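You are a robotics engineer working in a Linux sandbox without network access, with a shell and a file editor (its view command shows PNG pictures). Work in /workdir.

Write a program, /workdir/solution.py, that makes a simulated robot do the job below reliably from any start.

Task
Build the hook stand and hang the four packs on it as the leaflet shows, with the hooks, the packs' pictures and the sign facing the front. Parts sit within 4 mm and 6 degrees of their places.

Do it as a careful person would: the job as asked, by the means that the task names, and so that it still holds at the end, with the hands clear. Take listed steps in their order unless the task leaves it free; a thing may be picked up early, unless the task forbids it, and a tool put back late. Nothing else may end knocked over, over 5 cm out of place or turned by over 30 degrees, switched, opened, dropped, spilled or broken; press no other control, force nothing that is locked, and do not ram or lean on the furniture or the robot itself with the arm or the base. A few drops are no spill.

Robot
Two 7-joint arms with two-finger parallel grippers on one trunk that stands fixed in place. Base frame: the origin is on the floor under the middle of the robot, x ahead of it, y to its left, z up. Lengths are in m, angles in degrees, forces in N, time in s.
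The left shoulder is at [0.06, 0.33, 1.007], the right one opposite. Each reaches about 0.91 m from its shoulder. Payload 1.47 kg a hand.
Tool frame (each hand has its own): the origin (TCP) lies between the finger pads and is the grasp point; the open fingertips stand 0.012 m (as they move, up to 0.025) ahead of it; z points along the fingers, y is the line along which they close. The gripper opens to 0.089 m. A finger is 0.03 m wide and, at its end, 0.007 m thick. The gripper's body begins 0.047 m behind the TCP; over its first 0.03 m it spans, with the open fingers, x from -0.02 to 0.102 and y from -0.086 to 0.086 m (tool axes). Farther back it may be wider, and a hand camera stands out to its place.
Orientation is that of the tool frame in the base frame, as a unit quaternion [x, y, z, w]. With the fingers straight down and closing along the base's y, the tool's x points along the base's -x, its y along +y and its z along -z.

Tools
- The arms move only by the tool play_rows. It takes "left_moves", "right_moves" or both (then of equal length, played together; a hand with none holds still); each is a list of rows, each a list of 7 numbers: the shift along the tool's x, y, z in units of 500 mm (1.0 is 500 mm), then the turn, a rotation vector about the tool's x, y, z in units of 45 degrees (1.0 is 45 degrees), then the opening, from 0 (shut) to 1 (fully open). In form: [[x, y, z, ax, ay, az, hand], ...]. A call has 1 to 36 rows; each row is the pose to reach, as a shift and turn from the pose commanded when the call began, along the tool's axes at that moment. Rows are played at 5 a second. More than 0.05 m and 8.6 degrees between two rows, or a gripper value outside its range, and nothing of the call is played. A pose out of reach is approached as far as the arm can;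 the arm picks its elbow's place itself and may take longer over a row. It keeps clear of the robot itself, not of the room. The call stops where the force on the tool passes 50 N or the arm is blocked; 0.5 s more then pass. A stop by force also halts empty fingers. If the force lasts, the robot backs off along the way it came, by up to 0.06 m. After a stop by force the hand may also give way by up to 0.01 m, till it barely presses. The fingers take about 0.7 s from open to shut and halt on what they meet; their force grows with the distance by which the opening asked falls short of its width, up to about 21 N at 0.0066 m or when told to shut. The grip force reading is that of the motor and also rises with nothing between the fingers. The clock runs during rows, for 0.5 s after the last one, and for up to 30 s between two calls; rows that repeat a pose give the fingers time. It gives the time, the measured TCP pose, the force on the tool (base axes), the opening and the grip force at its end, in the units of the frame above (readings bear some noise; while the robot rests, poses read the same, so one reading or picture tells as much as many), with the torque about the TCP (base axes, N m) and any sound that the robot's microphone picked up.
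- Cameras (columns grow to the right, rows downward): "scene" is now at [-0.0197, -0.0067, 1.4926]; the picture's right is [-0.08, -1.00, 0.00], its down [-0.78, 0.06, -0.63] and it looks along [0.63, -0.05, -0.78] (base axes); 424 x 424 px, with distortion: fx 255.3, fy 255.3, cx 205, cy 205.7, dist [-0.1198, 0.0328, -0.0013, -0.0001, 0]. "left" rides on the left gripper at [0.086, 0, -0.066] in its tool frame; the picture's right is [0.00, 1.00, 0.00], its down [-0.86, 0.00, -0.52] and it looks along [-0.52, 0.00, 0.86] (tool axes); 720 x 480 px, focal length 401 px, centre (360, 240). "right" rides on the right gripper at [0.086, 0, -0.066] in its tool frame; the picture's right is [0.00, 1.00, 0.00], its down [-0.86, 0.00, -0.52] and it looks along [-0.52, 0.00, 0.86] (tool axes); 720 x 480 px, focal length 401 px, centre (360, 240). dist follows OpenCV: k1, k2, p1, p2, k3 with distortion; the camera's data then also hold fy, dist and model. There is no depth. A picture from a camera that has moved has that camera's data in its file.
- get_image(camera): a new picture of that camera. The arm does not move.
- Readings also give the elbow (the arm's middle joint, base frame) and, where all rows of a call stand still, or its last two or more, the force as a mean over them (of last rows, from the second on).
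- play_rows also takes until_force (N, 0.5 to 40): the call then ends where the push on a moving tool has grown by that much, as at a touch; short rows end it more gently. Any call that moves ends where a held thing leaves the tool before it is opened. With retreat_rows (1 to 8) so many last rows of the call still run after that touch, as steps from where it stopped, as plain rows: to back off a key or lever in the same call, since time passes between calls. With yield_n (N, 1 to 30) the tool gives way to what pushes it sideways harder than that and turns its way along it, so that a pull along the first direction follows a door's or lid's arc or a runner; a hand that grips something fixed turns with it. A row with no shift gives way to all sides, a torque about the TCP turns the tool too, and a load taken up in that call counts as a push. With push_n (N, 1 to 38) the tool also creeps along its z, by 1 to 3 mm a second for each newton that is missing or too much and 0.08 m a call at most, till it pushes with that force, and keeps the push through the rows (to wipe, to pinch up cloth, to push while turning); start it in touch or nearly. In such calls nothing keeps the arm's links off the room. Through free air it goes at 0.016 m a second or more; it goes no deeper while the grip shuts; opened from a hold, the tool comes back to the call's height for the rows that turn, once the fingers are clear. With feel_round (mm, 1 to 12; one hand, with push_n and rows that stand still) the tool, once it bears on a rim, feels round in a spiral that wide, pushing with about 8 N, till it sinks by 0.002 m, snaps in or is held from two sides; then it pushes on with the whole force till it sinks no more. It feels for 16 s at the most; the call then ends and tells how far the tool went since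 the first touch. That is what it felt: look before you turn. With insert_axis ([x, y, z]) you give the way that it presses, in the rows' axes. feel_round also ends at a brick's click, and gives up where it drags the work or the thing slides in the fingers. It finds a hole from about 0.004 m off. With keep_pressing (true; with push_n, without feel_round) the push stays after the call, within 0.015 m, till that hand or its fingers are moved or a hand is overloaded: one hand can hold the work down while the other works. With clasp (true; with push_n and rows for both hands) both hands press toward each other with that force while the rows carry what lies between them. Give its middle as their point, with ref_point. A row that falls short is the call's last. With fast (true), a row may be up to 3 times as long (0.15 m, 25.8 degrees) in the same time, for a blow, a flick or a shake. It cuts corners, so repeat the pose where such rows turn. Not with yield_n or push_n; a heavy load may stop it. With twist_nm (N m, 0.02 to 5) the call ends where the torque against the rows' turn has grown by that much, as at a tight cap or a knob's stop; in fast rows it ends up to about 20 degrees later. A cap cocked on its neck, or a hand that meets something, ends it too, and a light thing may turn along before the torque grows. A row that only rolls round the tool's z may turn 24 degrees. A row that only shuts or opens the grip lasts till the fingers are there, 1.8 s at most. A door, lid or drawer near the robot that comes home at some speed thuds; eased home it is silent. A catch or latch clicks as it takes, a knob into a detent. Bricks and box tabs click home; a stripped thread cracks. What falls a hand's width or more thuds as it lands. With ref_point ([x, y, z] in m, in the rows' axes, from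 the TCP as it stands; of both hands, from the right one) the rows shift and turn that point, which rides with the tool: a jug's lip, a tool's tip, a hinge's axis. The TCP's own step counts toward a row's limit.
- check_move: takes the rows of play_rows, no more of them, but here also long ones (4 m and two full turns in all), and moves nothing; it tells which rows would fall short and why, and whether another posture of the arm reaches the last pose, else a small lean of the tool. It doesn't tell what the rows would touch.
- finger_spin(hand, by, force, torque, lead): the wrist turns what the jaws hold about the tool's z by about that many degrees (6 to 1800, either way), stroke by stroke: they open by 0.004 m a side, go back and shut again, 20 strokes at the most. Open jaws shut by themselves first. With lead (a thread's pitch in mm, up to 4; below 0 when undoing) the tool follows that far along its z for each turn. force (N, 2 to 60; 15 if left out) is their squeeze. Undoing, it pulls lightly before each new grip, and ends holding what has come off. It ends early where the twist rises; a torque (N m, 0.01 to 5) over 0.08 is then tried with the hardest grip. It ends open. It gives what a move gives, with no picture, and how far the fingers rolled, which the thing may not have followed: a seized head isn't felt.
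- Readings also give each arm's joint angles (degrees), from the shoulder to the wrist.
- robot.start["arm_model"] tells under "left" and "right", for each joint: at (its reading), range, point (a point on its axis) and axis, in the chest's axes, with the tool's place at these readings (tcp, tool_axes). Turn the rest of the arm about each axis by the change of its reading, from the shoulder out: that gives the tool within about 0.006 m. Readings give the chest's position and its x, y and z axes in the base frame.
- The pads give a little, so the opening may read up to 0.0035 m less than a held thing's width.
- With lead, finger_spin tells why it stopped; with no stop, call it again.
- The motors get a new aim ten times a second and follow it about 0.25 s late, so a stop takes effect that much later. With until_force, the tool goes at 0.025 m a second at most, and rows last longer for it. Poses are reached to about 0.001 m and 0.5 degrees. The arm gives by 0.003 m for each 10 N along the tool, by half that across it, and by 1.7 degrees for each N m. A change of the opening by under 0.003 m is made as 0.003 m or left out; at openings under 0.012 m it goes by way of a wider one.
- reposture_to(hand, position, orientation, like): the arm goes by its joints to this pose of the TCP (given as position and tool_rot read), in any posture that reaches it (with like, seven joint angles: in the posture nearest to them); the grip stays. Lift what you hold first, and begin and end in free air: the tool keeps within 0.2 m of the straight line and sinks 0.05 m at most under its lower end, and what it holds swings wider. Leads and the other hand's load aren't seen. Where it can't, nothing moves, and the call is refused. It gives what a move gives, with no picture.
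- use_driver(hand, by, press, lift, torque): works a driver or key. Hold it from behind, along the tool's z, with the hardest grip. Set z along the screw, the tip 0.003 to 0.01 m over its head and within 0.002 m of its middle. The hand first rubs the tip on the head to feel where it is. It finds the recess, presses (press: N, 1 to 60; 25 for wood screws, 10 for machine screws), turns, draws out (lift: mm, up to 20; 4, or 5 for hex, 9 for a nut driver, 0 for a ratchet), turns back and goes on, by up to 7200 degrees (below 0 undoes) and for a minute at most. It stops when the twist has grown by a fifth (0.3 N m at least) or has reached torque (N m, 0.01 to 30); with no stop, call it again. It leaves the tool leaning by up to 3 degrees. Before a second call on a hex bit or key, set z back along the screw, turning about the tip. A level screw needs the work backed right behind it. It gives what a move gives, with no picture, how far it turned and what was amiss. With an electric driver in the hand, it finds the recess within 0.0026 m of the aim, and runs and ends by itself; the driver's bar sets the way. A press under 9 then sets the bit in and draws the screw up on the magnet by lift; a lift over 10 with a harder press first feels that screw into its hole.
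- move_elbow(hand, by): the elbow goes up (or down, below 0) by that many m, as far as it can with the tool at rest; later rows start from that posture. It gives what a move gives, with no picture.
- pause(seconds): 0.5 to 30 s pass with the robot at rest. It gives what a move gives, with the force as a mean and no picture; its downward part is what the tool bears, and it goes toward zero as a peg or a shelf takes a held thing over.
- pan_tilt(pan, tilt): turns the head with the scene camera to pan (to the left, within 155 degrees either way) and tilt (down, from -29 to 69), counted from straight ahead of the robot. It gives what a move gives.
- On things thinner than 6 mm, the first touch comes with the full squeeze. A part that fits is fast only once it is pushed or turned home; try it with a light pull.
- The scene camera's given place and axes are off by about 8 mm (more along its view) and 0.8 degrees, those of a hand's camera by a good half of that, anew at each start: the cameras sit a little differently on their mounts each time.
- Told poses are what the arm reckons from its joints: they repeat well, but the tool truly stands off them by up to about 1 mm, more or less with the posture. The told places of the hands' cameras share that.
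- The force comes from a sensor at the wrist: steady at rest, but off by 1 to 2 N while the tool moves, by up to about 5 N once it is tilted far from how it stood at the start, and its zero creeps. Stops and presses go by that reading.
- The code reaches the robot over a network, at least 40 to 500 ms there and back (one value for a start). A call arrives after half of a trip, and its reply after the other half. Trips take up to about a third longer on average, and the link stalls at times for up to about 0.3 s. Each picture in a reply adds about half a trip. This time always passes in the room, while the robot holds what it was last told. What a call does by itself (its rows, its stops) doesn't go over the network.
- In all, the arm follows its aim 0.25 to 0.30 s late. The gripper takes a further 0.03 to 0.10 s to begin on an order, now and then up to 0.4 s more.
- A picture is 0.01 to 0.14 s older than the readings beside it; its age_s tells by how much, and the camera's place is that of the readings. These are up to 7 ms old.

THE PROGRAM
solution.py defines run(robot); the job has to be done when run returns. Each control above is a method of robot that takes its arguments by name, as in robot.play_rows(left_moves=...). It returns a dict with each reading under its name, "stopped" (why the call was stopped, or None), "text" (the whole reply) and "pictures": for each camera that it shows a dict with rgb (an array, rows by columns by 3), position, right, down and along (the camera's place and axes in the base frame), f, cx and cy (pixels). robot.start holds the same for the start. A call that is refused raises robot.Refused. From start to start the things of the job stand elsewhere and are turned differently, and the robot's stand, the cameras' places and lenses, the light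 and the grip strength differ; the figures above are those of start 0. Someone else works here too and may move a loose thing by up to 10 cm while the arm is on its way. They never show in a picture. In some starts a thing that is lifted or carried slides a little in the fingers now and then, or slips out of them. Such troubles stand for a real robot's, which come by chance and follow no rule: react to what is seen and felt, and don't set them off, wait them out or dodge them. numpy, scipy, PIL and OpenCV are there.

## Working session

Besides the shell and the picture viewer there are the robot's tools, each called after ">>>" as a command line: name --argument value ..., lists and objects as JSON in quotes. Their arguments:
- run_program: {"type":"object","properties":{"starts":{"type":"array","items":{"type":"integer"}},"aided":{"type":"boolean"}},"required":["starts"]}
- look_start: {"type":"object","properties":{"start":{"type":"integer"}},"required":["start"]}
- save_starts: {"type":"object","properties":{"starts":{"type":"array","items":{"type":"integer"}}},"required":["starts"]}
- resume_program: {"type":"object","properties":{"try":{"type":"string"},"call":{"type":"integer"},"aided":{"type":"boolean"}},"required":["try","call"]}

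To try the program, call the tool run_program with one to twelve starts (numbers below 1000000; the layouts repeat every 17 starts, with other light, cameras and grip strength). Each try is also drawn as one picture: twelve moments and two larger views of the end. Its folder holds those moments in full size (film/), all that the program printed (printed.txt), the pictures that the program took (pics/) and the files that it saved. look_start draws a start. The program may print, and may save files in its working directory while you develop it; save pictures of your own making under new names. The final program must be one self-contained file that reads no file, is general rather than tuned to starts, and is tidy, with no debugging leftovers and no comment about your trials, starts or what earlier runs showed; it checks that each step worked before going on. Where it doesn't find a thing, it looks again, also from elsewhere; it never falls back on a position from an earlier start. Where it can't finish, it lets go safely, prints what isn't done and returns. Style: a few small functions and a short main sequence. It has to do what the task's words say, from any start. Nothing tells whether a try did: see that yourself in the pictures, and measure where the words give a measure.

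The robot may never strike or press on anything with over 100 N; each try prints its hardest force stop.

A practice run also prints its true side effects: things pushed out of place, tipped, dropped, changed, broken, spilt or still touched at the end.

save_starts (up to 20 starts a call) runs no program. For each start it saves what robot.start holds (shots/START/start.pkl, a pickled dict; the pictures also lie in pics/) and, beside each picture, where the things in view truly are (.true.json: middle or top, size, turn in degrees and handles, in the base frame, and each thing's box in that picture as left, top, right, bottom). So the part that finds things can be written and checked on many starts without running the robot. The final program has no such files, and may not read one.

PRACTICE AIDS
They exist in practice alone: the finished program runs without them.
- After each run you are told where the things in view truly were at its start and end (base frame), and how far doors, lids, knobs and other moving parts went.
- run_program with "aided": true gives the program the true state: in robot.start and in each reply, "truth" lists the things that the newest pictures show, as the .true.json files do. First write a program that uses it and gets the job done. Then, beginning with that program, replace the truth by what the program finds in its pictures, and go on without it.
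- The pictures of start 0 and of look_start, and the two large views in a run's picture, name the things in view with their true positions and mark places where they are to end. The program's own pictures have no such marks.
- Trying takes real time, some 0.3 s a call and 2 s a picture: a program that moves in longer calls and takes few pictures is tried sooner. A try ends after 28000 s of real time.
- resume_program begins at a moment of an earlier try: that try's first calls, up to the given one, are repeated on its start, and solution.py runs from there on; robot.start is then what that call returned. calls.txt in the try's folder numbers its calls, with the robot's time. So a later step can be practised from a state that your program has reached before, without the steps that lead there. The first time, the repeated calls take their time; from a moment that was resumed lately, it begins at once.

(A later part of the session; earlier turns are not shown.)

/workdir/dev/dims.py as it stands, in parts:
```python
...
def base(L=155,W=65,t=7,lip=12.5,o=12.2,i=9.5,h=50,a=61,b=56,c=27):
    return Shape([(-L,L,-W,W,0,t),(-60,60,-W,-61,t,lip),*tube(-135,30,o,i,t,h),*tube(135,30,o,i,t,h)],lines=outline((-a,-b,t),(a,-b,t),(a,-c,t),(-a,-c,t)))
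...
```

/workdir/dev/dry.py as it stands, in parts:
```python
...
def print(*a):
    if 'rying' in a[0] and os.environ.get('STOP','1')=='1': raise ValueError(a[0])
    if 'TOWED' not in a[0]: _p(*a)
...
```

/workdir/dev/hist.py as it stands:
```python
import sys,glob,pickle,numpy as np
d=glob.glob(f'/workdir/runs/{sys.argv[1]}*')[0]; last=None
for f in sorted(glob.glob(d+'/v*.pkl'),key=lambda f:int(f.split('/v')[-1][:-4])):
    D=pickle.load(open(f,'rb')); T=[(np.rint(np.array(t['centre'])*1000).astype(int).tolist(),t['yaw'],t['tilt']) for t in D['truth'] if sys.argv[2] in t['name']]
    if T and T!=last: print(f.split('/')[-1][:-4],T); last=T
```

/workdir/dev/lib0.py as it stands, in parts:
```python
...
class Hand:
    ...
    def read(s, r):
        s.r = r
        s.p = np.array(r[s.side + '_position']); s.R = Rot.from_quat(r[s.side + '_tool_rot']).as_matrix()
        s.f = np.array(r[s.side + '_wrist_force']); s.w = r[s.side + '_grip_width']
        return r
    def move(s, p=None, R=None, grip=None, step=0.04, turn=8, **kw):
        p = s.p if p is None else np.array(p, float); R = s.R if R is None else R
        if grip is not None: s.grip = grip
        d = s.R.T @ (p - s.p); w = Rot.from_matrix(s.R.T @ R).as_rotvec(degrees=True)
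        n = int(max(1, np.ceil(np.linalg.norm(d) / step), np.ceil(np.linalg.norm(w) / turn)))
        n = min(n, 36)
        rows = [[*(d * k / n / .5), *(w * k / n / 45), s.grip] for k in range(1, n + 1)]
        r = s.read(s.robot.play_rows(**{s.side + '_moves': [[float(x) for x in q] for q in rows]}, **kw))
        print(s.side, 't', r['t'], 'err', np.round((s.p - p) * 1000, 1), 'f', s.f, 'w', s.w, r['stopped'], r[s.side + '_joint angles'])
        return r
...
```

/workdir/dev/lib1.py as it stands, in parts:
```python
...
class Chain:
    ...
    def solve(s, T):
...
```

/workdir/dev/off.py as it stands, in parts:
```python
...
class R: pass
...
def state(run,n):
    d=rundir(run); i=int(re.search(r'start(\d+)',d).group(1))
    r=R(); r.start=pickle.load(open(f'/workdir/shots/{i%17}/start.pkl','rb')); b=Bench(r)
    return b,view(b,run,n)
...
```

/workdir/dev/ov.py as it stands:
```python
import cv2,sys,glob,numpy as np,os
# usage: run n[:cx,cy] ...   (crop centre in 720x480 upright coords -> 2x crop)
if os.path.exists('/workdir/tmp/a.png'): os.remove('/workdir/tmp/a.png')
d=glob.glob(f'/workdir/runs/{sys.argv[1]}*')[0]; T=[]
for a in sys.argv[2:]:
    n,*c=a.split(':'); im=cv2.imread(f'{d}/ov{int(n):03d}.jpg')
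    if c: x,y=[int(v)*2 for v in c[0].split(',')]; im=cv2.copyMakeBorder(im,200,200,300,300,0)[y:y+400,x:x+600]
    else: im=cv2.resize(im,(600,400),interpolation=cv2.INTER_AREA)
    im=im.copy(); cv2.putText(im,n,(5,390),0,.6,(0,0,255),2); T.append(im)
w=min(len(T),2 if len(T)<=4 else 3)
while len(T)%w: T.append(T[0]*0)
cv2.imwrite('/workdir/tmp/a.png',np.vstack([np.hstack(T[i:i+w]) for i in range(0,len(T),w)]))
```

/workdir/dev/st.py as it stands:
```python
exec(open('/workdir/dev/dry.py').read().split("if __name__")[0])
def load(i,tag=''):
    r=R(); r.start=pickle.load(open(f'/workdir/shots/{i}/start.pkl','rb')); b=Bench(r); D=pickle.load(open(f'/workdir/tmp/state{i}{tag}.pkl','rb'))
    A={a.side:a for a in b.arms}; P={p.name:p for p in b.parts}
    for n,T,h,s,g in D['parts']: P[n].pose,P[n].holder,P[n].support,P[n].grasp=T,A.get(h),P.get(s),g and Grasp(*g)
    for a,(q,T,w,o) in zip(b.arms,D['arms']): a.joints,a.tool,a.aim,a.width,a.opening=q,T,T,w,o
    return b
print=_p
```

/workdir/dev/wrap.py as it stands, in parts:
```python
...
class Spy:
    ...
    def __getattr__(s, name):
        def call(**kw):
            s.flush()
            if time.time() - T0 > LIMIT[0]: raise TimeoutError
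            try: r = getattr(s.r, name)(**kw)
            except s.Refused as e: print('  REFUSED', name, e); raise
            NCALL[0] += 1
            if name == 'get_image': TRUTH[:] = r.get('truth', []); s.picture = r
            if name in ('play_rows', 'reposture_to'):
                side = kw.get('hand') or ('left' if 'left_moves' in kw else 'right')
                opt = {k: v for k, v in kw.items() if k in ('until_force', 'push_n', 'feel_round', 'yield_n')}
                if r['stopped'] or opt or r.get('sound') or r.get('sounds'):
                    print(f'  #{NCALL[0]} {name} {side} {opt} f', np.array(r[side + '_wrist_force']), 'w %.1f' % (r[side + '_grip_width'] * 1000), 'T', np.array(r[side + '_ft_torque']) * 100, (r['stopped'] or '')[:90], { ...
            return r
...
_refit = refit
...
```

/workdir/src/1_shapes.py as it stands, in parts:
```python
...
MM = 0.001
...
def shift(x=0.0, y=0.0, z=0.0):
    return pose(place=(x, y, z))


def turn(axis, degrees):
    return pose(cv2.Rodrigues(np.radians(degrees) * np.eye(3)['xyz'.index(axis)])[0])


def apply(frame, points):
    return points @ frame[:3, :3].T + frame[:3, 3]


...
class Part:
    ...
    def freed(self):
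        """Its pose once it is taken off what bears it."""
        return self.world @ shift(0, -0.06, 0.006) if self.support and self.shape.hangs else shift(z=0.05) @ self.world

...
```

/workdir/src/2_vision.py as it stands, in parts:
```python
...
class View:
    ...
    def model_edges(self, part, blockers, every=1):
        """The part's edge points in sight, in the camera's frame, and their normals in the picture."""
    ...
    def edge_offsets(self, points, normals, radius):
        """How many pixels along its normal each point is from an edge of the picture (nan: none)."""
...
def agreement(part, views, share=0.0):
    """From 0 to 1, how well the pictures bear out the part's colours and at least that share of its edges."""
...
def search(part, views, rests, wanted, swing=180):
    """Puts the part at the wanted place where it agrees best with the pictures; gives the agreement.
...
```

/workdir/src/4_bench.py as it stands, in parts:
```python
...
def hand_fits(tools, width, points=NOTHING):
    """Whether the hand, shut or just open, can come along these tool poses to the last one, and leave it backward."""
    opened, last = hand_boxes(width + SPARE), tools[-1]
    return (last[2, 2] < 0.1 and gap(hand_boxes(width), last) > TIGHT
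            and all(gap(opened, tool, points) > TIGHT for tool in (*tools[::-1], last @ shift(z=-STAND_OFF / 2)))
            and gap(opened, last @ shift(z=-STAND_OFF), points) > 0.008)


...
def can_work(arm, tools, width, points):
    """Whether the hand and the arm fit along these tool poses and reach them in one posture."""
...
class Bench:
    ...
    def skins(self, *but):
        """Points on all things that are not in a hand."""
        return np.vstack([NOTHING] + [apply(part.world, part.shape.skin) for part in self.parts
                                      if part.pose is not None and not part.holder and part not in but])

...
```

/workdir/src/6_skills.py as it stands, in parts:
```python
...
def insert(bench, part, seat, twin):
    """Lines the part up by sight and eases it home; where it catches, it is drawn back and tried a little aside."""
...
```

```bash
cd /workdir; f=runs/025_start35/printed.txt; n=$(grep -n 'PLAN green' $f | head -1 | cut -d: -f1); sed -n "$n,+36p" $f | sed 's/play_rows //; s/until_force/uf/; s/  */ /g' | cut -c1-170; echo; grep -n 'PLAN\|LOCATE\|rying' runs/025_start45/printed.txt | cut -c1-110
```

```text
#389 PLAN green pack right w 40 at [-0. -4.9 80.6] tilt 30 cam [-0. 0.9 0.5] cost 0.0 cpu 135
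 v395 fit green pack moved [ 0.8 -0.7 0. ][0. 0. 0.] agree 0.81 err [-0.2 0.9 -0. ] yaw -0.1 tilt 0.1/0 
 #397 right {'uf': 5} f [-1. 0.7 0.3] w 54.0 T [ -7. -13. 3.] 
 #399 right {'uf': 10} f [-0.9 0.3 0.3] w 39.6 T [ -1. -10. 4.] 
 v404 fit base moved [ 0.1 -0.3 0.1][ 0. -0. -0.] agree 0.72 err [0.1 0.5 0.7] yaw 0.0 tilt 0.1/0 
 v404 fit hook 2 moved [ 0.1 -0.3 -0.1][ 0. -0. 0.1] agree 0.77 err [2.6 2.2 1. ] yaw 0.1 tilt 2.4/4 
 v404 best green pack 1 0.86 [548. 138.5 875.9] err [-1. -0.5 -0.1] yaw 0.1 tilt 1.8/2 cpu 140
 v404 track green pack moved [-0.1 2.3 -4.5][1.9 0. 0.1] agree 0.86 err [-1. -0.5 -0.1] yaw 0.1 tilt 1.8/2 
 #405 right {'uf': 8} f [-0.5 0.6 -0.3] w 39.6 T [-9. -8. -5.] 
 v407 fit base moved [0.4 0. 0.2][ 0. -0. -0.] agree 0.67 err [0.3 0.2 1. ] yaw 0.0 tilt 0.1/0 
 v407 fit hook 2 moved [ 0.1 -0.2 -0. ][ 0. -0. -0.2] agree 0.65 err [2.6 1.8 1.1] yaw -0.2 tilt 2.5/4 
 v407 best green pack 1 0.76 [564.1 149.1 879.3] err [-0.9 -0.9 -0.7] yaw 0.1 tilt 0.5/1 cpu 141
 v407 track green pack moved [-0. -0.1 -0. ][-0.1 -0. 0. ] agree 0.75 err [-0.9 -0.9 -0.7] yaw 0.1 tilt 0.4/1 
 #408 right {'uf': 8} f [-1.2 0.8 -0.2] w 39.6 T [-12. -16. -8.] 
 #409 right {'uf': 5} f [-1. 0.4 -0.3] w 39.6 T [ -7. -15. -6.] 
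 v411 fit base moved [ 0. 0. -0.][0. 0. 0.] agree 0.32 err [0.3 0.2 1. ] yaw 0.0 tilt 0.1/0 UNSEEN
Trying again: the base is not where it was.
Trying again: the right arm has no clear way.
Trying again: the right arm has no clear way.
Trying again: the right arm has no clear way.
Trying again: the right arm has no clear way.
Trying again: the right arm has no clear way.
Trying again: the right arm has no clear way.
Trying again: the right arm has no clear way.
Trying again: the right arm has no clear way.
Trying again: the right arm has no clear way.
Trying again: the right arm has no clear way.
Trying again: the right arm has no clear way.
Stopped: the green pack could not be put in its place. Not done: green pack, sign.
The hands may not be clear: the right arm has no clear way.
The hands may not be clear: the right arm has no clear way.
RESULT BAD post 0,0,0/0/0 post 0,0,0/0/0 bar 0,-1,0/0/2 hook 0,-1,-1/0/4 hook 0,-1,-1/0/4 hook -1,-1,-1/0/5 hook -67,-1,-1/0/5 pack 0,-2,-2/0/1 pack 1,1,0/0/1 pack 0,0,-2
END calls 411 real 1471 cpu 445
 

2:#32 PLAN cross bar left w 8 at [-0.   0.  29.8] tilt -0 cam [-1.  0. -0.] cost 0.0 cpu 43
6:Trying again: the cross bar has slipped out of the fingers.
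7:#42 LOCATE base
10:#50 LOCATE cross bar
14:#58 PLAN cross bar left w 8 at [-0.   0.  29.8] tilt 0 cam [-1.  0. -0.] cost 0.0 cpu 58
20:#72 PLAN base left w 25 at [-135.    30.    52.9] tilt -0 cam [-0.  1.  0.] cost 0.0 cpu 58
24:#84 LOCATE base
28:#93 PLAN post 2 left w 10 at [ -0.   -1.2 192.8] tilt 10 cam [-0.   1.   0.2] cost 0.0 cpu 63
45:#126 PLAN post 1 left w 10 at [ -0.   -3.4 191.9] tilt 30 cam [-0.   0.9  0.5] cost 0.0 cpu 67
66:#172 PLAN cross bar left w 8 at [-2.9  0.  29.5] tilt -10 cam [-1.   0.  -0.2] cost 0.0 cpu 73
89:#203 PLAN hook 1 left w 15 at [-0.  0. 14.] tilt 0 cam [-1.  0. -0.] cost 0.0 cpu 86
111:#231 PLAN hook 2 left w 15 at [-0.  0. 14.] tilt -0 cam [1. 0. 0.] cost 0.0 cpu 94
133:#258 PLAN hook 3 left w 15 at [-3.1  0.  13.7] tilt -10 cam [-1.   0.  -0.2] cost 0.0 cpu 102
154:#285 PLAN hook 4 left w 15 at [-6.1  0.  12.9] tilt -20 cam [-0.9  0.  -0.3] cost 0.0 cpu 107
173:#310 LOCATE hook 4
240:#548 PLAN hook 4 left w 18 at [ 0.  -3.7 15.6] tilt -6 cam [-0.   1.  -0.2] cost 0.7 cpu 380
242:Trying again: the hook 4 is not where it was.
243:#554 LOCATE base
252:#563 LOCATE hook 4
325:    o = p.world; print(f'#{NCALL[0]} LOCATE', p.name); _locate(b, p); print(f'  #{NCALL[0]} located, moved
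```

```bash
cd /workdir; sed -n '154,182p;236,256p' runs/025_start45/printed.txt | sed 's/play_rows //; s/until_force/uf/; s/  */ /g' | cut -c1-150; ls runs/025_start45/ov3[01]*; python3 dev/ov.py 025_start35 411; cp tmp/a.png tmp/b.png
```

```text
#285 PLAN hook 4 left w 15 at [-6.1 0. 12.9] tilt -20 cam [-0.9 0. -0.3] cost 0.0 cpu 107
 v290 fit hook 4 moved [-0.4 -1.4 -0. ][-0.1 0.2 -0.4] agree 0.87 err [ 0.1 0.5 -0.3] yaw -0.0 tilt 2.4/3 
 #292 left {'uf': 5} f [-0.2 0.1 -0.9] w 28.7 T [-4. -3. 1.] 
 #294 left {'uf': 10} f [-0.2 -0.2 -1.1] w 14.8 T [ 0. -3. 0.] 
 v299 fit base moved [-0.6 0.1 -0. ][ 0. 0. -0.] agree 0.93 err [-1.1 1.4 0.5] yaw -0.0 tilt 0.1/0 
 v299 fit cross bar moved [-0.4 -0.1 -0. ][0.1 0.1 0. ] agree 0.76 err [0. 1.4 0.9] yaw -0.2 tilt 0.6/1 
 v299 track hook 4 moved [-0.1 -0. -0.2][ 0.1 0. -0. ] agree 0.90 err [-0.4 0.4 -0.1] yaw -0.2 tilt 0.2/0 
 #300 left {'uf': 8} f [ 0. -0.1 -1.2] w 14.8 T [-1. -2. 1.] 
 v302 fit base moved [ 0.1 -0.1 -0. ][ 0. 0. -0.] agree 0.93 err [-1.1 1.3 0.5] yaw -0.0 tilt 0.1/0 
 v302 fit cross bar moved [-0. -0. 0.1][ 0. -0.1 0. ] agree 0.70 err [-0.1 1.3 1. ] yaw -0.2 tilt 0.6/1 
 v302 best hook 4 1 0.95 [ 547.3 -133.3 945.3] err [ 0.3 -0.3 -0.7] yaw -0.2 tilt 6.2/0 cpu 110
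 v302 track hook 4 moved [ 1.4 -0. -0.5][-0. 6.3 0. ] agree 0.95 err [ 0.3 -0.3 -0.7] yaw -0.2 tilt 6.2/0 
 #303 left {'uf': 8} f [ 0.1 0.3 -1. ] w 14.8 T [-8. -2. 1.] 
 #304 left {'uf': 5} f [ 0.1 0.1 -0.3] w 14.8 T [-1. -1. 0.] stopped in row 9 (left hand): the force on the tool changed by as much as was asked; the 
 v306 fit base moved [-0.1 0.1 -0. ][0. 0. 0.] agree 0.96 err [-1. 1.4 0.4] yaw -0.0 tilt 0.1/0 
 v306 fit cross bar moved [-0. 0.4 0. ][-0.1 -0. -0.1] agree 0.81 err [-0.6 1.6 1. ] yaw -0.3 tilt 0.5/0 
 v306 track hook 4 moved [ 0. -0. -0.][-0. -0. 0.] agree 0.89 err [-0.5 -0.1 -0.7] yaw -0.2 tilt 0.4/7 
 misfit hook 4 3.8 0.4deg [0.2 0.1 3.9]
 v310 fit hook 4 moved [ 0.9 -0.1 0.2][ 0.1 -0.2 0.3] agree 0.74 err [ 1. -0.8 0.4] yaw -0.1 tilt 2.5/2 
#310 LOCATE hook 4
 v318 best hook 4 2 0.52 [ 547. -131.8 919.7] err [-0. 1.2 -0.3] yaw -0.5 tilt 10.8/2 cpu 113
 v321 best hook 4 1 0.78 [471.7 -94.2 783.7] err [ -60.3 -24.2 -135.3] yaw -92.4 tilt 90.0/3 cpu 123
 v330 best hook 4 2 0.25 [471.6 -94.4 784.3] err [ -60.4 -24.4 -134.7] yaw -89.3 tilt 90.3/3 cpu 124
 v325 best hook 4 2 0.41 [472. -71.9 756.5] err [ -60. -1.9 -162.5] yaw -164.3 tilt 89.0/3 cpu 126
 v321 best hook 4 1 0.56 [469.3 -53.9 752.3] err [ -62.7 16.1 -166.7] yaw 142.0 tilt 89.1/3 cpu 135
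 v339 best hook 4 2 0.26 [469.5 -53.6 753.3] err [ -62.5 16.4 -165.7] yaw 137.9 tilt 88.4/3 cpu 136
 v333 best hook 4 2 0.39 [466.1 -75.2 761.7] err [ -65.9 -5.2 -157.3] yaw -95.0 tilt 9.6/3 cpu 138
 v321 best hook 4 1 0.82 [1144.1 211.3 752.3] err [ 643.1 153.3 -166.7] yaw 22.5 tilt 7.0/3 cpu 148
 v344 best hook 4 1 0.59 [409.8 -55.4 750.4] err [-107.2 -48.4 -169.6] yaw -117.0 tilt 7.2/1 cpu 159
 v524 best hook 4 1 0.60 [294.8 487.5 749.9] err [-206.2 429.5 -169.1] yaw -22.2 tilt 8.4/3 cpu 349
 v548 best hook 4 2 0.13 [294.3 485.6 750.5] err [-206.7 427.6 -168.5] yaw -21.9 tilt 7.3/3 cpu 349
 v545 best hook 4 2 0.37 [325.6 464.9 764.2] err [-175.4 406.9 -154.8] yaw -102.6 tilt 10.1/3 cpu 352
 #548 located, moved [-121.1 -168.6 -170.3][ 11.5 -16.9 -100.3] err [-119.9 -36.1 -142.1] yaw -101.4 tilt 4.0/3
#548 PLAN hook 4 left w 18 at [ 0. -3.7 15.6] tilt -6 cam [-0. 1. -0.2] cost 0.7 cpu 380
 v554 fit hook 4 moved [-0. 0. 0.][-0. -0. 0.] agree 0.07 err [-119.9 -36.1 -142.1] yaw -101.4 tilt 4.0/3 UNSEEN
Trying again: the hook 4 is not where it was.
#554 LOCATE base
 v563 best base 2 0.82 [524.3 -38.8 765. ] err [-0.7 -0.8 0. ] yaw -0.2 tilt 0.1/0 cpu 382
 v563 fit post 1 moved [ 0.3 -0.4 -0.4][-0.3 -0.1 0.4] agree 0.84 err [-0.5 -0.9 -0.8] yaw 0.1 tilt 0.5/0 
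 v563 fit post 2 moved [-0.2 -0.2 -0.2][ 0. -0.1 0.1] agree 0.71 err [ 0.5 0. -1. ] yaw -0.3 tilt 0.2/0 
 v563 fit cross bar moved [-0.3 0. -1.1][-0. -0.1 0.2] agree 0.75 err [-0.3 -0.4 -0.5] yaw -0.2 tilt 0.4/0 
 v563 fit hook 1 moved [ 0.5 0.4 -0.9][ 0.6 -0.1 0.3] agree 0.94 err [ 0.2 -1.4 -0.2] yaw 0.3 tilt 3.1/3 
 v563 fit hook 2 moved [-0. -0.4 -0.5][-0.3 -0. -0.3] agree 0.84 err [-0.3 -0.7 -0.3] yaw -0.6 tilt 2.1/1 
 v563 fit hook 3 moved [-0.3 0.3 -0.4][ 0.5 -0.2 1. ] agree 0.85 err [ 0.2 -0.6 -0.1] yaw -0.1 tilt 3.1/3 
 #563 located, moved [ 2.2 -0.3 -0.4][-0. -0. -0.1] err [-0.7 -0.8 0. ] yaw -0.2 tilt 0.1/0
#563 LOCATE hook 4
 v574 best hook 4 2 0.42 [381.8 23. 763.4] err [-119.2 -35. -155.6] yaw -100.6 tilt 5.3/3 cpu 384
 v569 best hook 4 2 0.31 [362.9 18.9 792.9] err [-138.1 -39.1 -126.1] yaw -100.6 tilt 10.5/3 cpu 387
 v577 best hook 4 1 0.76 [294.8 348.2 746.8] err [-206.2 290.2 -172.2] yaw -96.9 tilt 89.7/3 cpu 394
 v583 best hook 4 2 0.19 [293. 351.3 745.5] err [-208. 293.3 -173.5] yaw -100.5 tilt 90.1/3 cpu 395
runs/025_start45/ov302.jpg
runs/025_start45/ov306.jpg
runs/025_start45/ov310.jpg
runs/025_start45/ov315.jpg
runs/025_start45/ov318.jpg
```

```bash
cd /workdir; python3 dev/ov.py 025_start45 299:360,200 302:360,200 310:360,240 315:360,240 318:360,240 321; python3 - <<'E'
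import cv2,numpy as np
a=cv2.imread('tmp/a.png'); b=cv2.imread('tmp/b.png'); a[400:,1200:]=b; cv2.imwrite('tmp/a.png',a)
E
```

```text
(no output)
```

View /workdir/tmp/a.png

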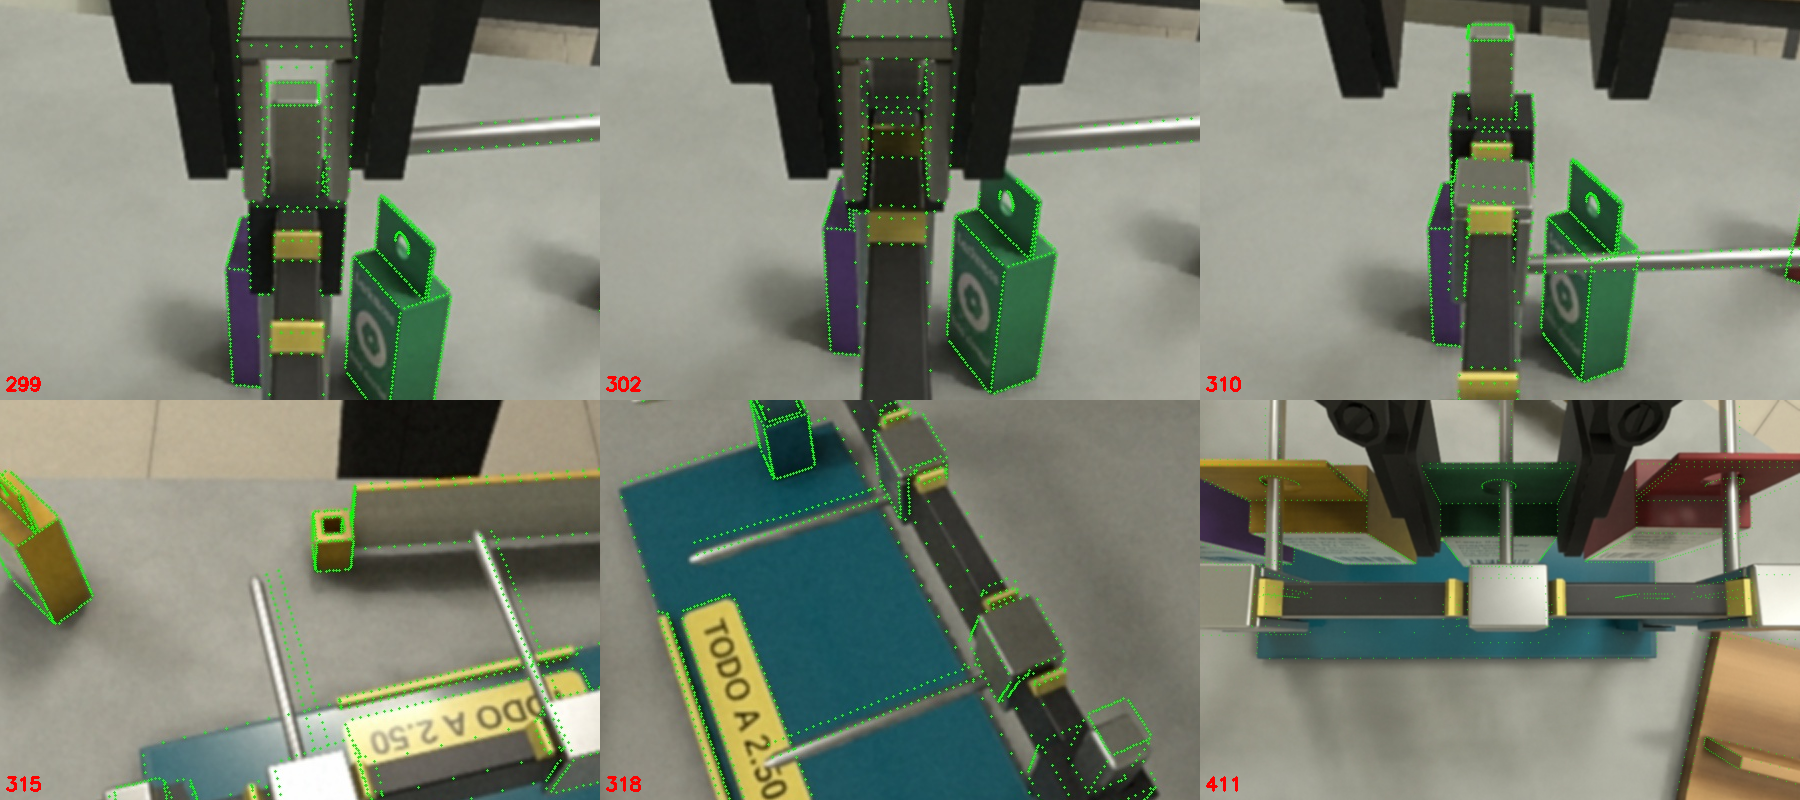

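```bash
cd /workdir; cat tmp/h5.py; grep -n 'PLAN\|LOCATE\|rying\|located' runs/025_start37/printed.txt | cut -c1-140 | head -50; grep -h -B7 'cross bar has slipped' runs/025_start37/printed.txt runs/025_start45/printed.txt | sed 's/play_rows //; s/until_force/uf/; s/  */ /g' | cut -c1-200
```

```text
import sys; sys.path.insert(0,'/workdir/dev')
from off import *
def E(p):
    m=re.search(r'\[(.*?)\] yaw (\S+) tilt (\S+)/(\S+)',terr(p)); return np.r_[np.array(m.group(1).split(),float),float(m.group(3))-float(m.group(4))] if m else np.zeros(4)
out=[]
for d in sorted(sum([glob.glob(f'/workdir/runs/{r}_*') for r in sys.argv[1:]],[])):
    run=d.split('/')[-1]+'/'; seen=set()
    for n,nm in re.findall(r'v(\d+) track (post \d)\*',open(d+'/printed.txt').read()):
        if nm in seen and not('29' in run and int(n)<200): continue
        seen.add(nm); n=int(n); b,v=state(run,n); m=min(k for k in(int(f[-7:-4]) for f in glob.glob(d+'/v*.pkl')) if k>n); s=view(b,run,m); view(b,run,n,False)
        p=[p for p in b.parts if p.name==nm][0]; fit({s:SWAYING,**{k:FIXED for k in b.parts if b.base in(k,k.support)}},[s]); p0=p.pose; row=[]
        for dz in(0,.004,.009):
            p.pose=p0@shift(z=dz); S._track(p,[s,v],[DOWN]); row.append(np.r_[E(p)[2],agreement(p,[s,v])*100])
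        out.append(np.ravel(row)); 
        if abs(out[-1][::2]).max()>2.5: print(run,n,out[-1],'base %.2f'%agreement(b.base,[s]))
print(len(out),np.percentile(out,[0,50],0))
2:#32 PLAN sign right w 4 at [-0.   0.  48.6] tilt 0 cam [-1.  0. -0.] cost 0.0 cpu 43
8:#48 PLAN cross bar left w 8 at [-0.   0.  29.8] tilt -0 cam [-1.  0. -0.] cost 0.0 cpu 54
14:#64 PLAN red pack right w 40 at [-0.  -0.  81.9] tilt -0 cam [-0. -1. -0.] cost 0.0 cpu 75
21:#81 PLAN yellow pack right w 40 at [-0.  -0.  81.9] tilt 0 cam [-0.  1.  0.] cost 0.0 cpu 96
28:#100 PLAN base left w 25 at [135.   30.   52.9] tilt 0 cam [-0. -1. -0.] cost 0.0 cpu 97
32:#111 LOCATE base
35:  #119 located, moved [-0.7 -9.8 -0.3][-0.  -0.  -0.2] err [ 0.4 -0.4 -0.3] yaw 0.1 tilt 0.0/0
36:#119 PLAN base right w 25 at [-135.    30.    52.9] tilt 0 cam [-0. -1. -0.] cost 0.0 cpu 99
40:#129 LOCATE base
43:  #136 located, moved [-82.6  13.8   0.1][0.  0.1 0.2] err [ 0.2 -1.5  0.1] yaw 0.0 tilt 0.1/0
45:#136 PLAN base left w 25 at [135.   30.   52.9] tilt -0 cam [-0. -1. -0.] cost 0.0 cpu 106
49:#147 LOCATE base
52:  #155 located, moved [-0.8 -1.9  0. ][-0.  -0.  -0.1] err [ 0.3 -1.2  0. ] yaw -0.2 tilt 0.0/0
54:#155 PLAN base left w 25 at [135.   30.   52.9] tilt 0 cam [-0. -1. -0.] cost 0.0 cpu 112
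58:#166 LOCATE base
61:  #174 located, moved [-0.2 -0.7  0.1][-0.  -0.  -0.1] err [ 0.6 -0.6  0.1] yaw 0.3 tilt 0.0/0
63:#174 PLAN post 1 left w 10 at [ -0.   -3.4 191.9] tilt 30 cam [-0.   0.9  0.5] cost 0.0 cpu 118
83:#206 PLAN post 2 left w 10 at [ -0.   -3.4 191.9] tilt 30 cam [-0.   0.9  0.5] cost 0.0 cpu 126
103:#252 PLAN cross bar left w 8 at [-2.9  0.  29.5] tilt -10 cam [-1.   0.  -0.2] cost 0.0 cpu 132
107:Trying again: the cross bar has slipped out of the fingers.
108:#261 LOCATE base
113:  #269 located, moved [-0.2 -0.5 -0.6][ 0. -0.  0.] err [ 0.4 -0.8  0. ] yaw 0.2 tilt 0.0/0
114:#269 LOCATE cross bar
117:  #277 located, moved [ -0.4   1.3 -37.4][ 0.3 -0.3 -0.1] err [ 0.1 -1.1 -0.9] yaw -0.2 tilt 0.3/0
120:#289 PLAN cross bar left w 8 at [-2.9  0.  29.5] tilt 10 cam [1.  0.  0.2] cost 0.0 cpu 140
142:#320 PLAN hook 2 left w 15 at [ 3.1  0.  13.7] tilt 10 cam [-1.   0.   0.2] cost 0.0 cpu 150
147:Trying again: the left arm was stopped (left hand): the held thing left the tool; the commanded pose is now the measured one.
148:#333 LOCATE base
154:  #343 located, moved [-0.1  0.1 -0.1][-0. -0. -0.] err [ 0.3 -0.9 -0.1] yaw 0.2 tilt 0.0/0
155:#343 LOCATE hook 2
160:  #363 located, moved [ 102.7   -7.  -238. ][ -6.9 -90.3 -15.4] err [ 0.1 -0.9  0.7] yaw 1.4 tilt 89.9/90
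161:Trying again: no grasp takes the hook 2 toward its place.
162:#363 LOCATE base
168:  #371 located, moved [ 0.3 -0.2 -0.1][0. 0. 0.] err [ 0.5 -0.6 -0.1] yaw 0.2 tilt 0.0/0
169:#371 LOCATE hook 2
171:  #382 located, moved [-0.2  0.3  0.2][ 0.6  1.1 -1.9] err [-0.4 -0.9 -0.7] yaw 10.0 tilt 88.9/90
172:Trying again: no grasp takes the hook 2 toward its place.
173:#382 LOCATE base
179:  #390 located, moved [0.  0.1 0.1][ 0.  0. -0.] err [ 0.5 -0.6 -0. ] yaw 0.2 tilt 0.0/0
180:#390 LOCATE hook 2
182:  #402 located, moved [ 0.1  0.1 -0. ][ 0.1 -0.1  0.1] err [-0.5 -0.9 -0.4] yaw 9.4 tilt 89.0/90
183:Trying again: no grasp takes the hook 2 toward its place.
184:#402 LOCATE base
190:  #410 located, moved [-0.1  0.2 -0.2][-0.  0.  0.] err [ 0.3 -0.7 -0.2] yaw 0.2 tilt 0.0/0
191:#410 LOCATE hook 2
193:  #422 located, moved [-0.1  0.3 -0.1][-0.  -0.2  0. ] err [-0.8 -0.9 -0.5] yaw 8.0 tilt 89.2/90
194:Trying again: no grasp takes the hook 2 toward its place.
195:#422 LOCATE base
201:  #430 located, moved [ 0.2 -0.2  0.1][-0.  0.  0.] err [ 0.5 -0.5 -0.1] yaw 0.3 tilt 0.0/0
202:#430 LOCATE hook 2
 misfit post 2 0.1 0.1deg [ 0.1 0.2 -0. ]
 v246 fit post 1 moved [ 0.2 -1.1 -0.4][-0.4 0.1 -0.1] agree 0.71 err [ 0.2 -1.3 0.3] yaw 0.3 tilt 0.4/0 
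 v252 fit post 2 moved [-0.5 0.4 -0.4][0.1 0. 0.1] agree 0.86 err [ 0.3 -1.3 0.3] yaw 0.1 tilt 0.1/0 
#252 PLAN cross bar left w 8 at [-2.9 0. 29.5] tilt -10 cam [-1. 0. -0.2] cost 0.0 cpu 132
 v256 fit cross bar moved [ 0.3 -0.2 -0.1][ 0. 0. -0.] agree 0.82 err [-0.1 -1.6 -0.2] yaw -0.1 tilt 0.0/0 
 #258 left {'uf': 5} f [0. 0.3 0.4] w 21.2 T [-5. -2. 0.] 
 #260 left {'uf': 10} f [-0.1 0.2 0.4] w 0.0 T [-2. -2. 1.] stopped in row 3 (left hand): the held thing left the tool; the commanded pose is now the 
Trying again: the cross bar has slipped out of the fingers.
--
TOW 9.47 [(-0.135, 521.0, -37.0, -75)] ['cross bar']
#32 PLAN cross bar left w 8 at [-0. 0. 29.8] tilt -0 cam [-1. 0. -0.] cost 0.0 cpu 43
 v37 fit cross bar moved [ 0.5 -0.1 0.1][ 0. -0. 0.] agree 0.80 err [-0.1 -1. -0.4] yaw 0.4 tilt 0.0/0 
 #39 left {'uf': 5} f [ 0.3 0. -0.4] w 21.5 T [0. 4. 0.] 
 #41 left {'uf': 10} f [-0.2 0.7 -0.7] w 0.0 T [-8. -1. 0.] stopped in row 4 (left hand): the held thing left the tool; the commanded pose is now the 
Trying again: the cross bar has slipped out of the fingers.
```

```bash
cd /workdir; cat dev/why.py; cat dev/dryfall.py; ls runs/025_start37/ov3[56]*; python3 dev/ov.py 025_start37 360 363
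```

```text
exec(open('/workdir/dev/st.py').read())
import re
for arg in sys.argv[1:]:
    i,kind,r=re.match(r'(\d+)(\D+)(\d)',arg).groups(); b=load(int(i),kind+r)
    p=min([p for p in b.parts if kind in p.name and not p.support],key=lambda p:norm(p.world[2,:3]-p.shape.rests[int(r)][2,:3])); pts=b.skins(p); T=p.world
    G0=[g for g in p.shape.grasps if hand_fits([T@g.entry],g.width)]; G1=[g for g in G0 if hand_fits([T@g.entry],g.width,pts)]; G2=[g for g in G1 if hand_fits([p.freed@g.entry,T@g.entry],g.width,pts)]
    G3=[(a,g) for g in G2 for a in b.arms if can_work(a,[p.freed@g.entry,T@g.entry],g.width,pts)]
    print(arg,p.name,'in base',apply(inv(b.base.pose),p.middle)*1000,'in board',apply(inv(b.board.pose),p.middle)[:2]*1000,len(G0),len(G1),len(G2),len(G3),sorted({(a.side[0],round(g.width*1000),int(round(np.degrees(np.arccos(-(T@g.tool)[2,2])),-1))) for a,g in G3})[:12])
for s,n in((HOOK,'hook'),(b.packs[0].shape,'pack')):
    U=np.array([[hand_fits([r@g.tool],g.width) for g in s.grasps if np.allclose(g.tool,g.entry)] for r in s.rests]).astype(int); print(n,U.shape); print(U@U.T)
exec(open('/workdir/dev/dry.py').read().split("if __name__")[0])
i=int(sys.argv[1]); KINDS=sys.argv[2].split(','); REP=int(sys.argv[3]); rng=np.random.default_rng(i); _place=place; DONE=set()
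def save(b): return [(p.pose,p.holder,p.support) for p in b.parts],[(a.joints,a.tool,a.aim,a.width,a.opening) for a in b.arms]
def load(b,S):
    for p,s in zip(b.parts,S[0]): p.pose,p.holder,p.support=s
    for a,s in zip(b.arms,S[1]): a.joints,a.tool,a.aim,a.width,a.opening=s
def place(b,p,seat):
    kind=[k for k in('post','bar','hook','pack','sign') if k in p.name][0]
    if kind in KINDS and kind not in DONE and (kind in('bar','sign') or rng.random()<.5 or sum(kind in q.name for q in b.todo)==1):
        DONE.add(kind); S=save(b); a0,a1=p.middle,apply(seat.at(0),p.shape.middle)
        for r,rest in list(enumerate(p.shape.rests))*REP:
            for _ in range(999):
                xy=(a0+(a1-a0)*rng.random()+rng.normal(0,.05,3))[:2]; yaw=rng.integers(360); T=turn('z',yaw)@rest; T=shift(*(xy-apply(T,p.shape.middle)[:2]))@T
                for q in(b.base,b.board):
                    if box_distance(q.shape.boxes[:1],apply(inv(q.pose),np.array([[*xy,TABLE+.001]])))[0]<0: T=shift(z=q.shape.boxes[0,2,1]+.0002)@T
                sk=apply(T,p.shape.skin)
                if b.on_table(sk,0).all() and all(box_distance(q.shape.boxes,apply(inv(q.world),sk)).min()>0 for q in b.parts if q is not p): break
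            p.settle(T); LOG.clear(); t=time.time()
            try: _place(b,p,seat); res='ok'
            except Exception as e: res='FAIL '+str(e)[14:50]; pickle.dump(dict(parts=[(p.name,p.pose,p.holder and p.holder.side,p.support and p.support.name,p.grasp and tuple(p.grasp)) for p in b.parts],arms=[(a.joints,a.tool,a.width,a.opening) for a in b.arms]),open(f'/workdir/tmp/state{i}{kind}{r}.pkl','wb'))
            _p(i,kind,'rest',r,np.int32(xy*1000),yaw,''.join(LOG).replace('.','').replace('sss','').replace(p.name.split()[0][:4]+':',''),res,'%.0fs'%(time.time()-t),flush=True); load(b,S)
        if DONE==set(KINDS): sys.exit()
    _place(b,p,seat)
r=R(); r.start=pickle.load(open(f'/workdir/shots/{i}/start.pkl','rb')); TR=truth(i); run(r)
runs/025_start37/ov350.jpg
runs/025_start37/ov353.jpg
runs/025_start37/ov357.jpg
runs/025_start37/ov363.jpg
runs/025_start37/ov368.jpg[ WARN:0@0.007] global loadsave.cpp:275 findDecoder imread_('/workdir/runs/025_start37/ov360.jpg'): can't open/read file: check file path/integrity
Traceback (most recent call last):
  File "/workdir/dev/ov.py", line 8, in <module>
    else: im=cv2.resize(im,(600,400),interpolation=cv2.INTER_AREA)
             ~~~~~~~~~~^^^^^^^^^^^^^^^^^^^^^^^^^^^^^^^^^^^^^^^^^^^
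cv2.error: OpenCV(4.12.0) /io/opencv/modules/imgproc/src/resize.cpp:4208: error: (-215:Assertion failed) !ssize.empty() in function 'resize'
```

View /workdir/tmp/a.png

```text
The path /workdir/tmp/a.png does not exist. Please provide a valid path.
```

```bash
cd /workdir; python3 dev/ov.py 025_start37 350 353 357 363; cat > tmp/w1.py <<'E'
import sys; sys.path.insert(0,'dev')
from off import *
b,v=state('025_start37/',368); p=b.hooks[1]; pts=b.skins(p); T=p.world
print('in base',apply(inv(b.base.pose),p.middle)*1000,(inv(b.base.pose)@T)[:3,:3],'origin',(inv(b.base.pose)@T)[:3,3]*1000)
G0=[g for g in p.shape.grasps if hand_fits([T@g.entry],g.width)]; G1=[g for g in G0 if hand_fits([T@g.entry],g.width,pts)]; G2=[g for g in G1 if hand_fits([p.freed@g.entry,T@g.entry],g.width,pts)]
G3=[(a,g) for g in G2 for a in b.arms if can_work(a,[p.freed@g.entry,T@g.entry],g.width,pts)]
print(len(G0),len(G1),len(G2),len(G3))
for G in (G0,G1,G2): print(sorted({(round(g.width*1000),int(round(np.degrees(np.arccos(-(T@g.tool)[2,2])),-1))) for g in G}))
for g in G2[:10]: print((inv(b.base.pose)@T@g.entry)[:3,2],[a.solve(T@g.entry) is not None for a in b.arms])
E
python3 tmp/w1.py
```

```text
in base [114.1  -7.2  14.7] [[ 0.  -0.2 -1. ]
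 [-0.1  1.  -0.2]
 [ 1.   0.1  0. ]] origin [99.3 20.5 17.4]
432 2 0 0
[(15, 20), (15, 30), (15, 40), (15, 50), (15, 60), (15, 70), (23, 0), (23, 10), (23, 20), (23, 30), (23, 40), (23, 50), (23, 60), (23, 70)]
[(15, 40)]
[]
```

View /workdir/tmp/a.png

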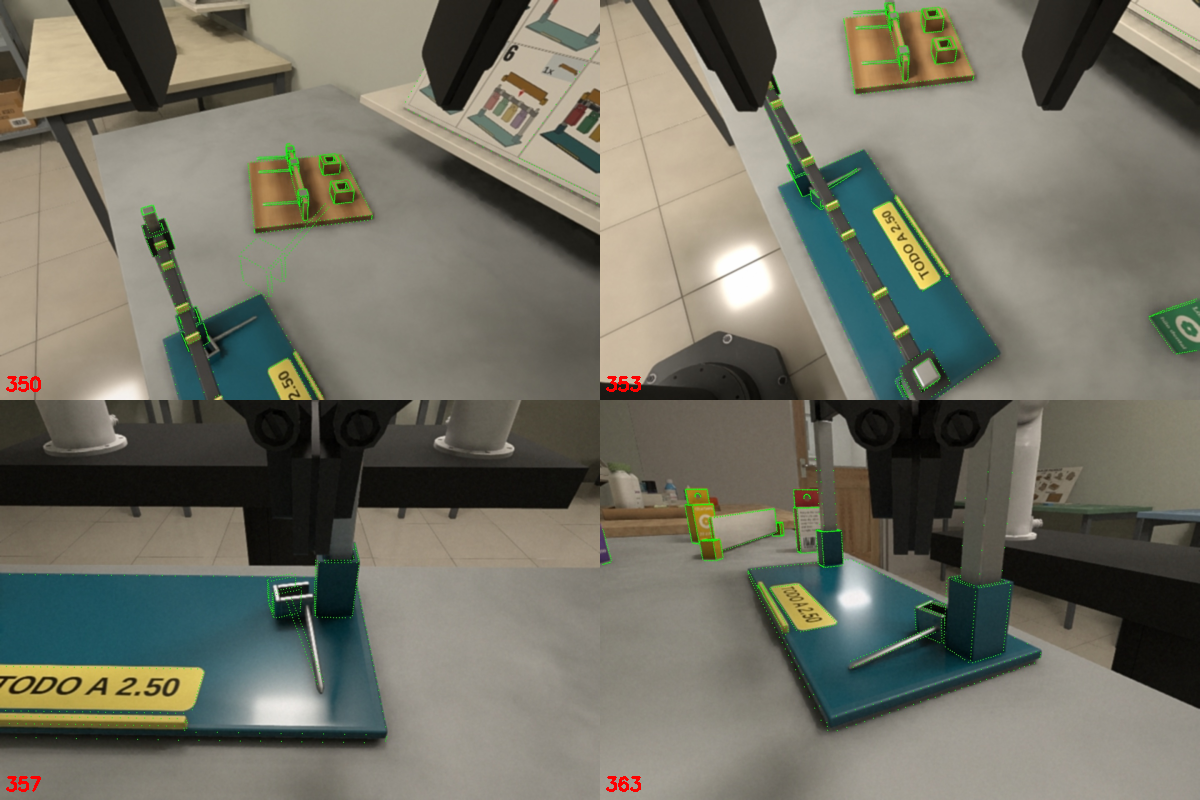

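```bash
cd /workdir; grep -h -B6 'board came up' runs/025*/printed.txt | sed 's/play_rows //; s/until_force/uf/; s/  */ /g' | cut -c1-150; grep -h -B3 '#257 left' runs/022_start16/printed.txt | cut -c1-130;  grep -h -B3 '#639 ' runs/023_start28/printed.txt | cut -c1-130; echo; grep 'PLAN' runs/02[245]*/printed.txt | grep -v 'cost 0.0' | grep -v 'cross\|sign' | sed 's/.printed.txt//; s/  */ /g' | cut -c6-130;  grep -n 'PLAN\|LOCATE\|rying\|located' runs/025_start22/printed.txt | sed 's/  */ /g' | cut -c1-130 | sed -n '17,45p'
```

```text
 misfit hook 2 0.4 0.6deg [ 0. -0. -0.1]
#308 PLAN hook 1 left w 15 at [ 3.1 0. 13.7] tilt 10 cam [-1. 0. 0.2] cost 0.8 cpu 113
 v314 fit hook 1 moved [ 0.5 0.5 -0. ][-0.1 -0.1 0. ] agree 0.80 err [ 0.2 -0.1 -0.2] yaw 0.3 tilt 2.4/2 
 #316 left {'uf': 5} f [0.5 0.2 0. ] w 28.9 T [-2. 3. 0.] 
 #318 left {'uf': 10} f [ 0.2 0.7 -2.8] w 15.1 T [-8. 15. -4.] 
 #320 left {'uf': 6} f [2.8 0.4 2.8] w 15.7 T [-19. 41. 3.] 
Trying again: the board came up with the hook 1.
--
 misfit hook 3 0.5 0.2deg [ 0.1 -0.4 0. ]
#253 PLAN hook 4 left w 15 at [-6.1 0. 12.9] tilt -20 cam [-0.9 0. -0.3] cost 0.8 cpu 107
 v258 fit hook 4 moved [-0.1 -0.4 -0.1][ 0. -0.1 -0.3] agree 0.94 err [-0.1 1.2 0.2] yaw -0.0 tilt 2.5/2 
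 #260 left {'uf': 5} f [-0.2 -0.4 -0.7] w 29.0 T [ 3. -5. 1.] 
 #262 left {'uf': 10} f [ 0. -1. -3.2] w 15.5 T [ 9. 11. 4.] 
 #264 left {'uf': 6} f [1.6 1.4 0.9] w 15.5 T [14. 33. -7.] 
Trying again: the board came up with the hook 4.
#629 PLAN hook 1 left w 15 at [-2.   0.  19.5] tilt -17 cam [-0.9  0.  -0.3] cost 1.0 cpu 800
  v635 fit hook 1 moved [ 7.6 -3.   0.7][-0.2  0.4  3.6] agree 0.68 err [  5.7 -23.2 -25. ] yaw 4.2 tilt 6.8/2 
  #637 play_rows left {'until_force': 5} f [ 1.  -0.4  0. ] w 28.3 T [ 5. 19. -5.]  
  #639 play_rows left {'until_force': 10} f [ 0.7  0.  -3. ] w 14.7 T [-3. 38. -4.]  

022_start16:#248 PLAN hook 4 left w 15 at [-6.1 0. 12.9] tilt -20 cam [-0.9 0. -0.3] cost 0.8 cpu 102
022_start16:#347 PLAN red pack right w 40 at [-0. -3.4 81.3] tilt 20 cam [-0. 0.9 0.3] cost 1.6 cpu 121
024_start22:#303 PLAN hook 1 left w 15 at [ 3.1 0. 13.7] tilt 10 cam [-1. 0. 0.2] cost 0.8 cpu 124
024_start26:#319 PLAN yellow pack left w 40 at [-0. -1.7 81.7] tilt -10 cam [-0. -1. -0.2] cost 0.8 cpu 134
024_start29:#410 PLAN purple pack right w 40 at [-0. -0. 81.9] tilt 0 cam [-0. -1. -0.] cost 1.6 cpu 175
025_start22:#308 PLAN hook 1 left w 15 at [ 3.1 0. 13.7] tilt 10 cam [-1. 0. 0.2] cost 0.8 cpu 113
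025_start22:#336 PLAN hook 1 left w 15 at [ 3.1 0. 13.7] tilt 9 cam [-1. 0. 0.2] cost 0.8 cpu 118
025_start45:#548 PLAN hook 4 left w 18 at [ 0. -3.7 15.6] tilt -6 cam [-0. 1. -0.2] cost 0.7 cpu 380
025_start50:#253 PLAN hook 4 left w 15 at [-6.1 0. 12.9] tilt -20 cam [-0.9 0. -0.3] cost 0.8 cpu 107
025_start50:#282 PLAN hook 4 left w 15 at [-6.1 0. 12.9] tilt 20 cam [0.9 0. 0.3] cost 0.8 cpu 111
025_start50:#380 PLAN red pack right w 40 at [-0. -3.4 81.3] tilt 20 cam [-0. 0.9 0.3] cost 1.6 cpu 135
147:#282 PLAN hook 2 left w 15 at [-0. 0. 14.] tilt 0 cam [-1. 0. -0.] cost 0.0 cpu 107
169:#308 PLAN hook 1 left w 15 at [ 3.1 0. 13.7] tilt 10 cam [-1. 0. 0.2] cost 0.8 cpu 113
174:Trying again: the board came up with the hook 1.
175:#322 LOCATE board
178: #329 located, moved [-0.5 1.2 -0.2][ 0. 0. -1.] err [-0.2 0.2 -0.5] yaw 0.3 tilt 0.0/0
179:#329 LOCATE hook 1
181: #336 located, moved [ 0.1 0.2 -0.1][ 1.6 -1.1 0.8] err [-0. 0.1 -0.3] yaw 0.3 tilt 2.3/2
182:#336 PLAN hook 1 left w 15 at [ 3.1 0. 13.7] tilt 9 cam [-1. 0. 0.2] cost 0.8 cpu 118
202:#360 PLAN yellow pack right w 40 at [ 0. 1.7 81.7] tilt -10 cam [-0. 1. -0.2] cost 0.0 cpu 123
207:Trying again: the base is not where it was.
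208:#375 LOCATE base
249: #445 located, moved [ 0.4 -0.1 -0.8][-0. -0. -0.] err [-0.6 0.1 0.2] yaw -0.4 tilt 0.0/0
268:#461 PLAN green pack right w 40 at [-0. -0. 81.9] tilt 0 cam [-0. 1. 0.] cost 0.0 cpu 164
290:#487 PLAN red pack right w 40 at [-0. -1.7 81.7] tilt -10 cam [-0. -1. -0.2] cost 0.0 cpu 170
299:Trying again: the base is not where it was.
300:#504 LOCATE base
347: #582 located, moved [-0. 0. -0.1][-0. 0. 0.1] err [-0.8 -0.2 0.6] yaw -0.5 tilt 0.1/0
365:#596 PLAN purple pack right w 40 at [-0. -1.7 81.7] tilt 10 cam [-0. 1. 0.2] cost 0.0 cpu 208
370:Trying again: the base is not where it was.
372:#610 LOCATE base
419: #680 located, moved [ 0. 0.1 -0.1][0. 0. 0.] err [-0.6 -0. 0.5] yaw -0.4 tilt 0.1/0
439:#708 PLAN sign right w 4 at [-0. 0. 48.6] tilt -0 cam [-1. 0. -0.] cost 0.0 cpu 244
```

```bash
cd /workdir; sed -n '182,187p' runs/025_start22/printed.txt | sed 's/play_rows //; s/until_force/uf/; s/  */ /g' | cut -c1-150; python3 dev/hist.py 025_start22 'parts board' | tail -3; cat > tmp/cf.py <<'E'
import sys; sys.path.insert(0,'dev')
from off import *
import collections
rng=np.random.default_rng(0); R=collections.defaultdict(list)
def pooled(b,v):
    hits=[]
    for p in b.parts:
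        if b.base in (p,p.support):
            P,N=v.model_edges(p,v.parts)
            if len(P): hits.append(abs(v.edge_offsets(P,N,2.5))<np.maximum(1.3,.5*MM*v.focal/P[:,2]))
    h=np.concatenate(hits) if hits else np.zeros(0)
    return h.mean() if len(h)>80 else np.nan
for f in sorted(glob.glob('runs/'+sys.argv[1]+'/printed.txt')):
    run=f.split('/')[1]+'/'; seen=set()
    for m in re.finditer(r'uf|  v(\d+) fit base moved.*agree (\S+) err \[(.*?)\].*\n(.*\n.*)',open(f).read()):
        n=int(m.group(1)); held=re.search(r'(track|best) (\w+ \w+)',m.group(4))
        key=held.group(2) if held else n
        if key in seen and float(m.group(2))>.5: continue
        seen.add(key); e=np.abs(np.array(m.group(3).split(),float)).max()
        b,v=state(run,n)
        if not any(p.holder for p in b.parts): continue
        P0=b.base.pose; ok=S._refit(b.base,[v]); a=agreement(b.base,[v]); q=pooled(b,v)
        R['moved' if e>8 else 'still'].append((a,q,run,n))
        if e<8:
            for k in range(2):
                d=rng.uniform(.04,.1); t=rng.uniform(0,6.3); b.base.pose=shift(d*np.cos(t),d*np.sin(t))@P0@turn('z',rng.normal(0,2)); S._refit(b.base,[v]); R['fake'].append((agreement(b.base,[v]),pooled(b,v),run,n))
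for k,v in R.items():
    A=np.array([x[:2] for x in v]); print(k,len(v),'nan',np.isnan(A[:,1]).sum()); print(np.round(100*np.nanpercentile(A,[0,1,5,10,25,50,75,90,95,99,100],axis=0).T).astype(int))
    if k=='still': print([(round(100*x[0]),round(100*x[1]),x[2][:11],x[3]) for x in sorted((x for x in v if x[1]==x[1]),key=lambda x:x[1])[:8]])
E
(OMP_NUM_THREADS=1 python3 tmp/cf.py '025*' > tmp/o1 2>&1 & OMP_NUM_THREADS=1 python3 tmp/cf.py '02[24]*' > tmp/o2 2>&1; wait); cat tmp/o1 tmp/o2
```

```text
Shell command timed out.
Tool interaction exceeded 880.0 seconds.
```

```bash

```

```text
(no output)
```

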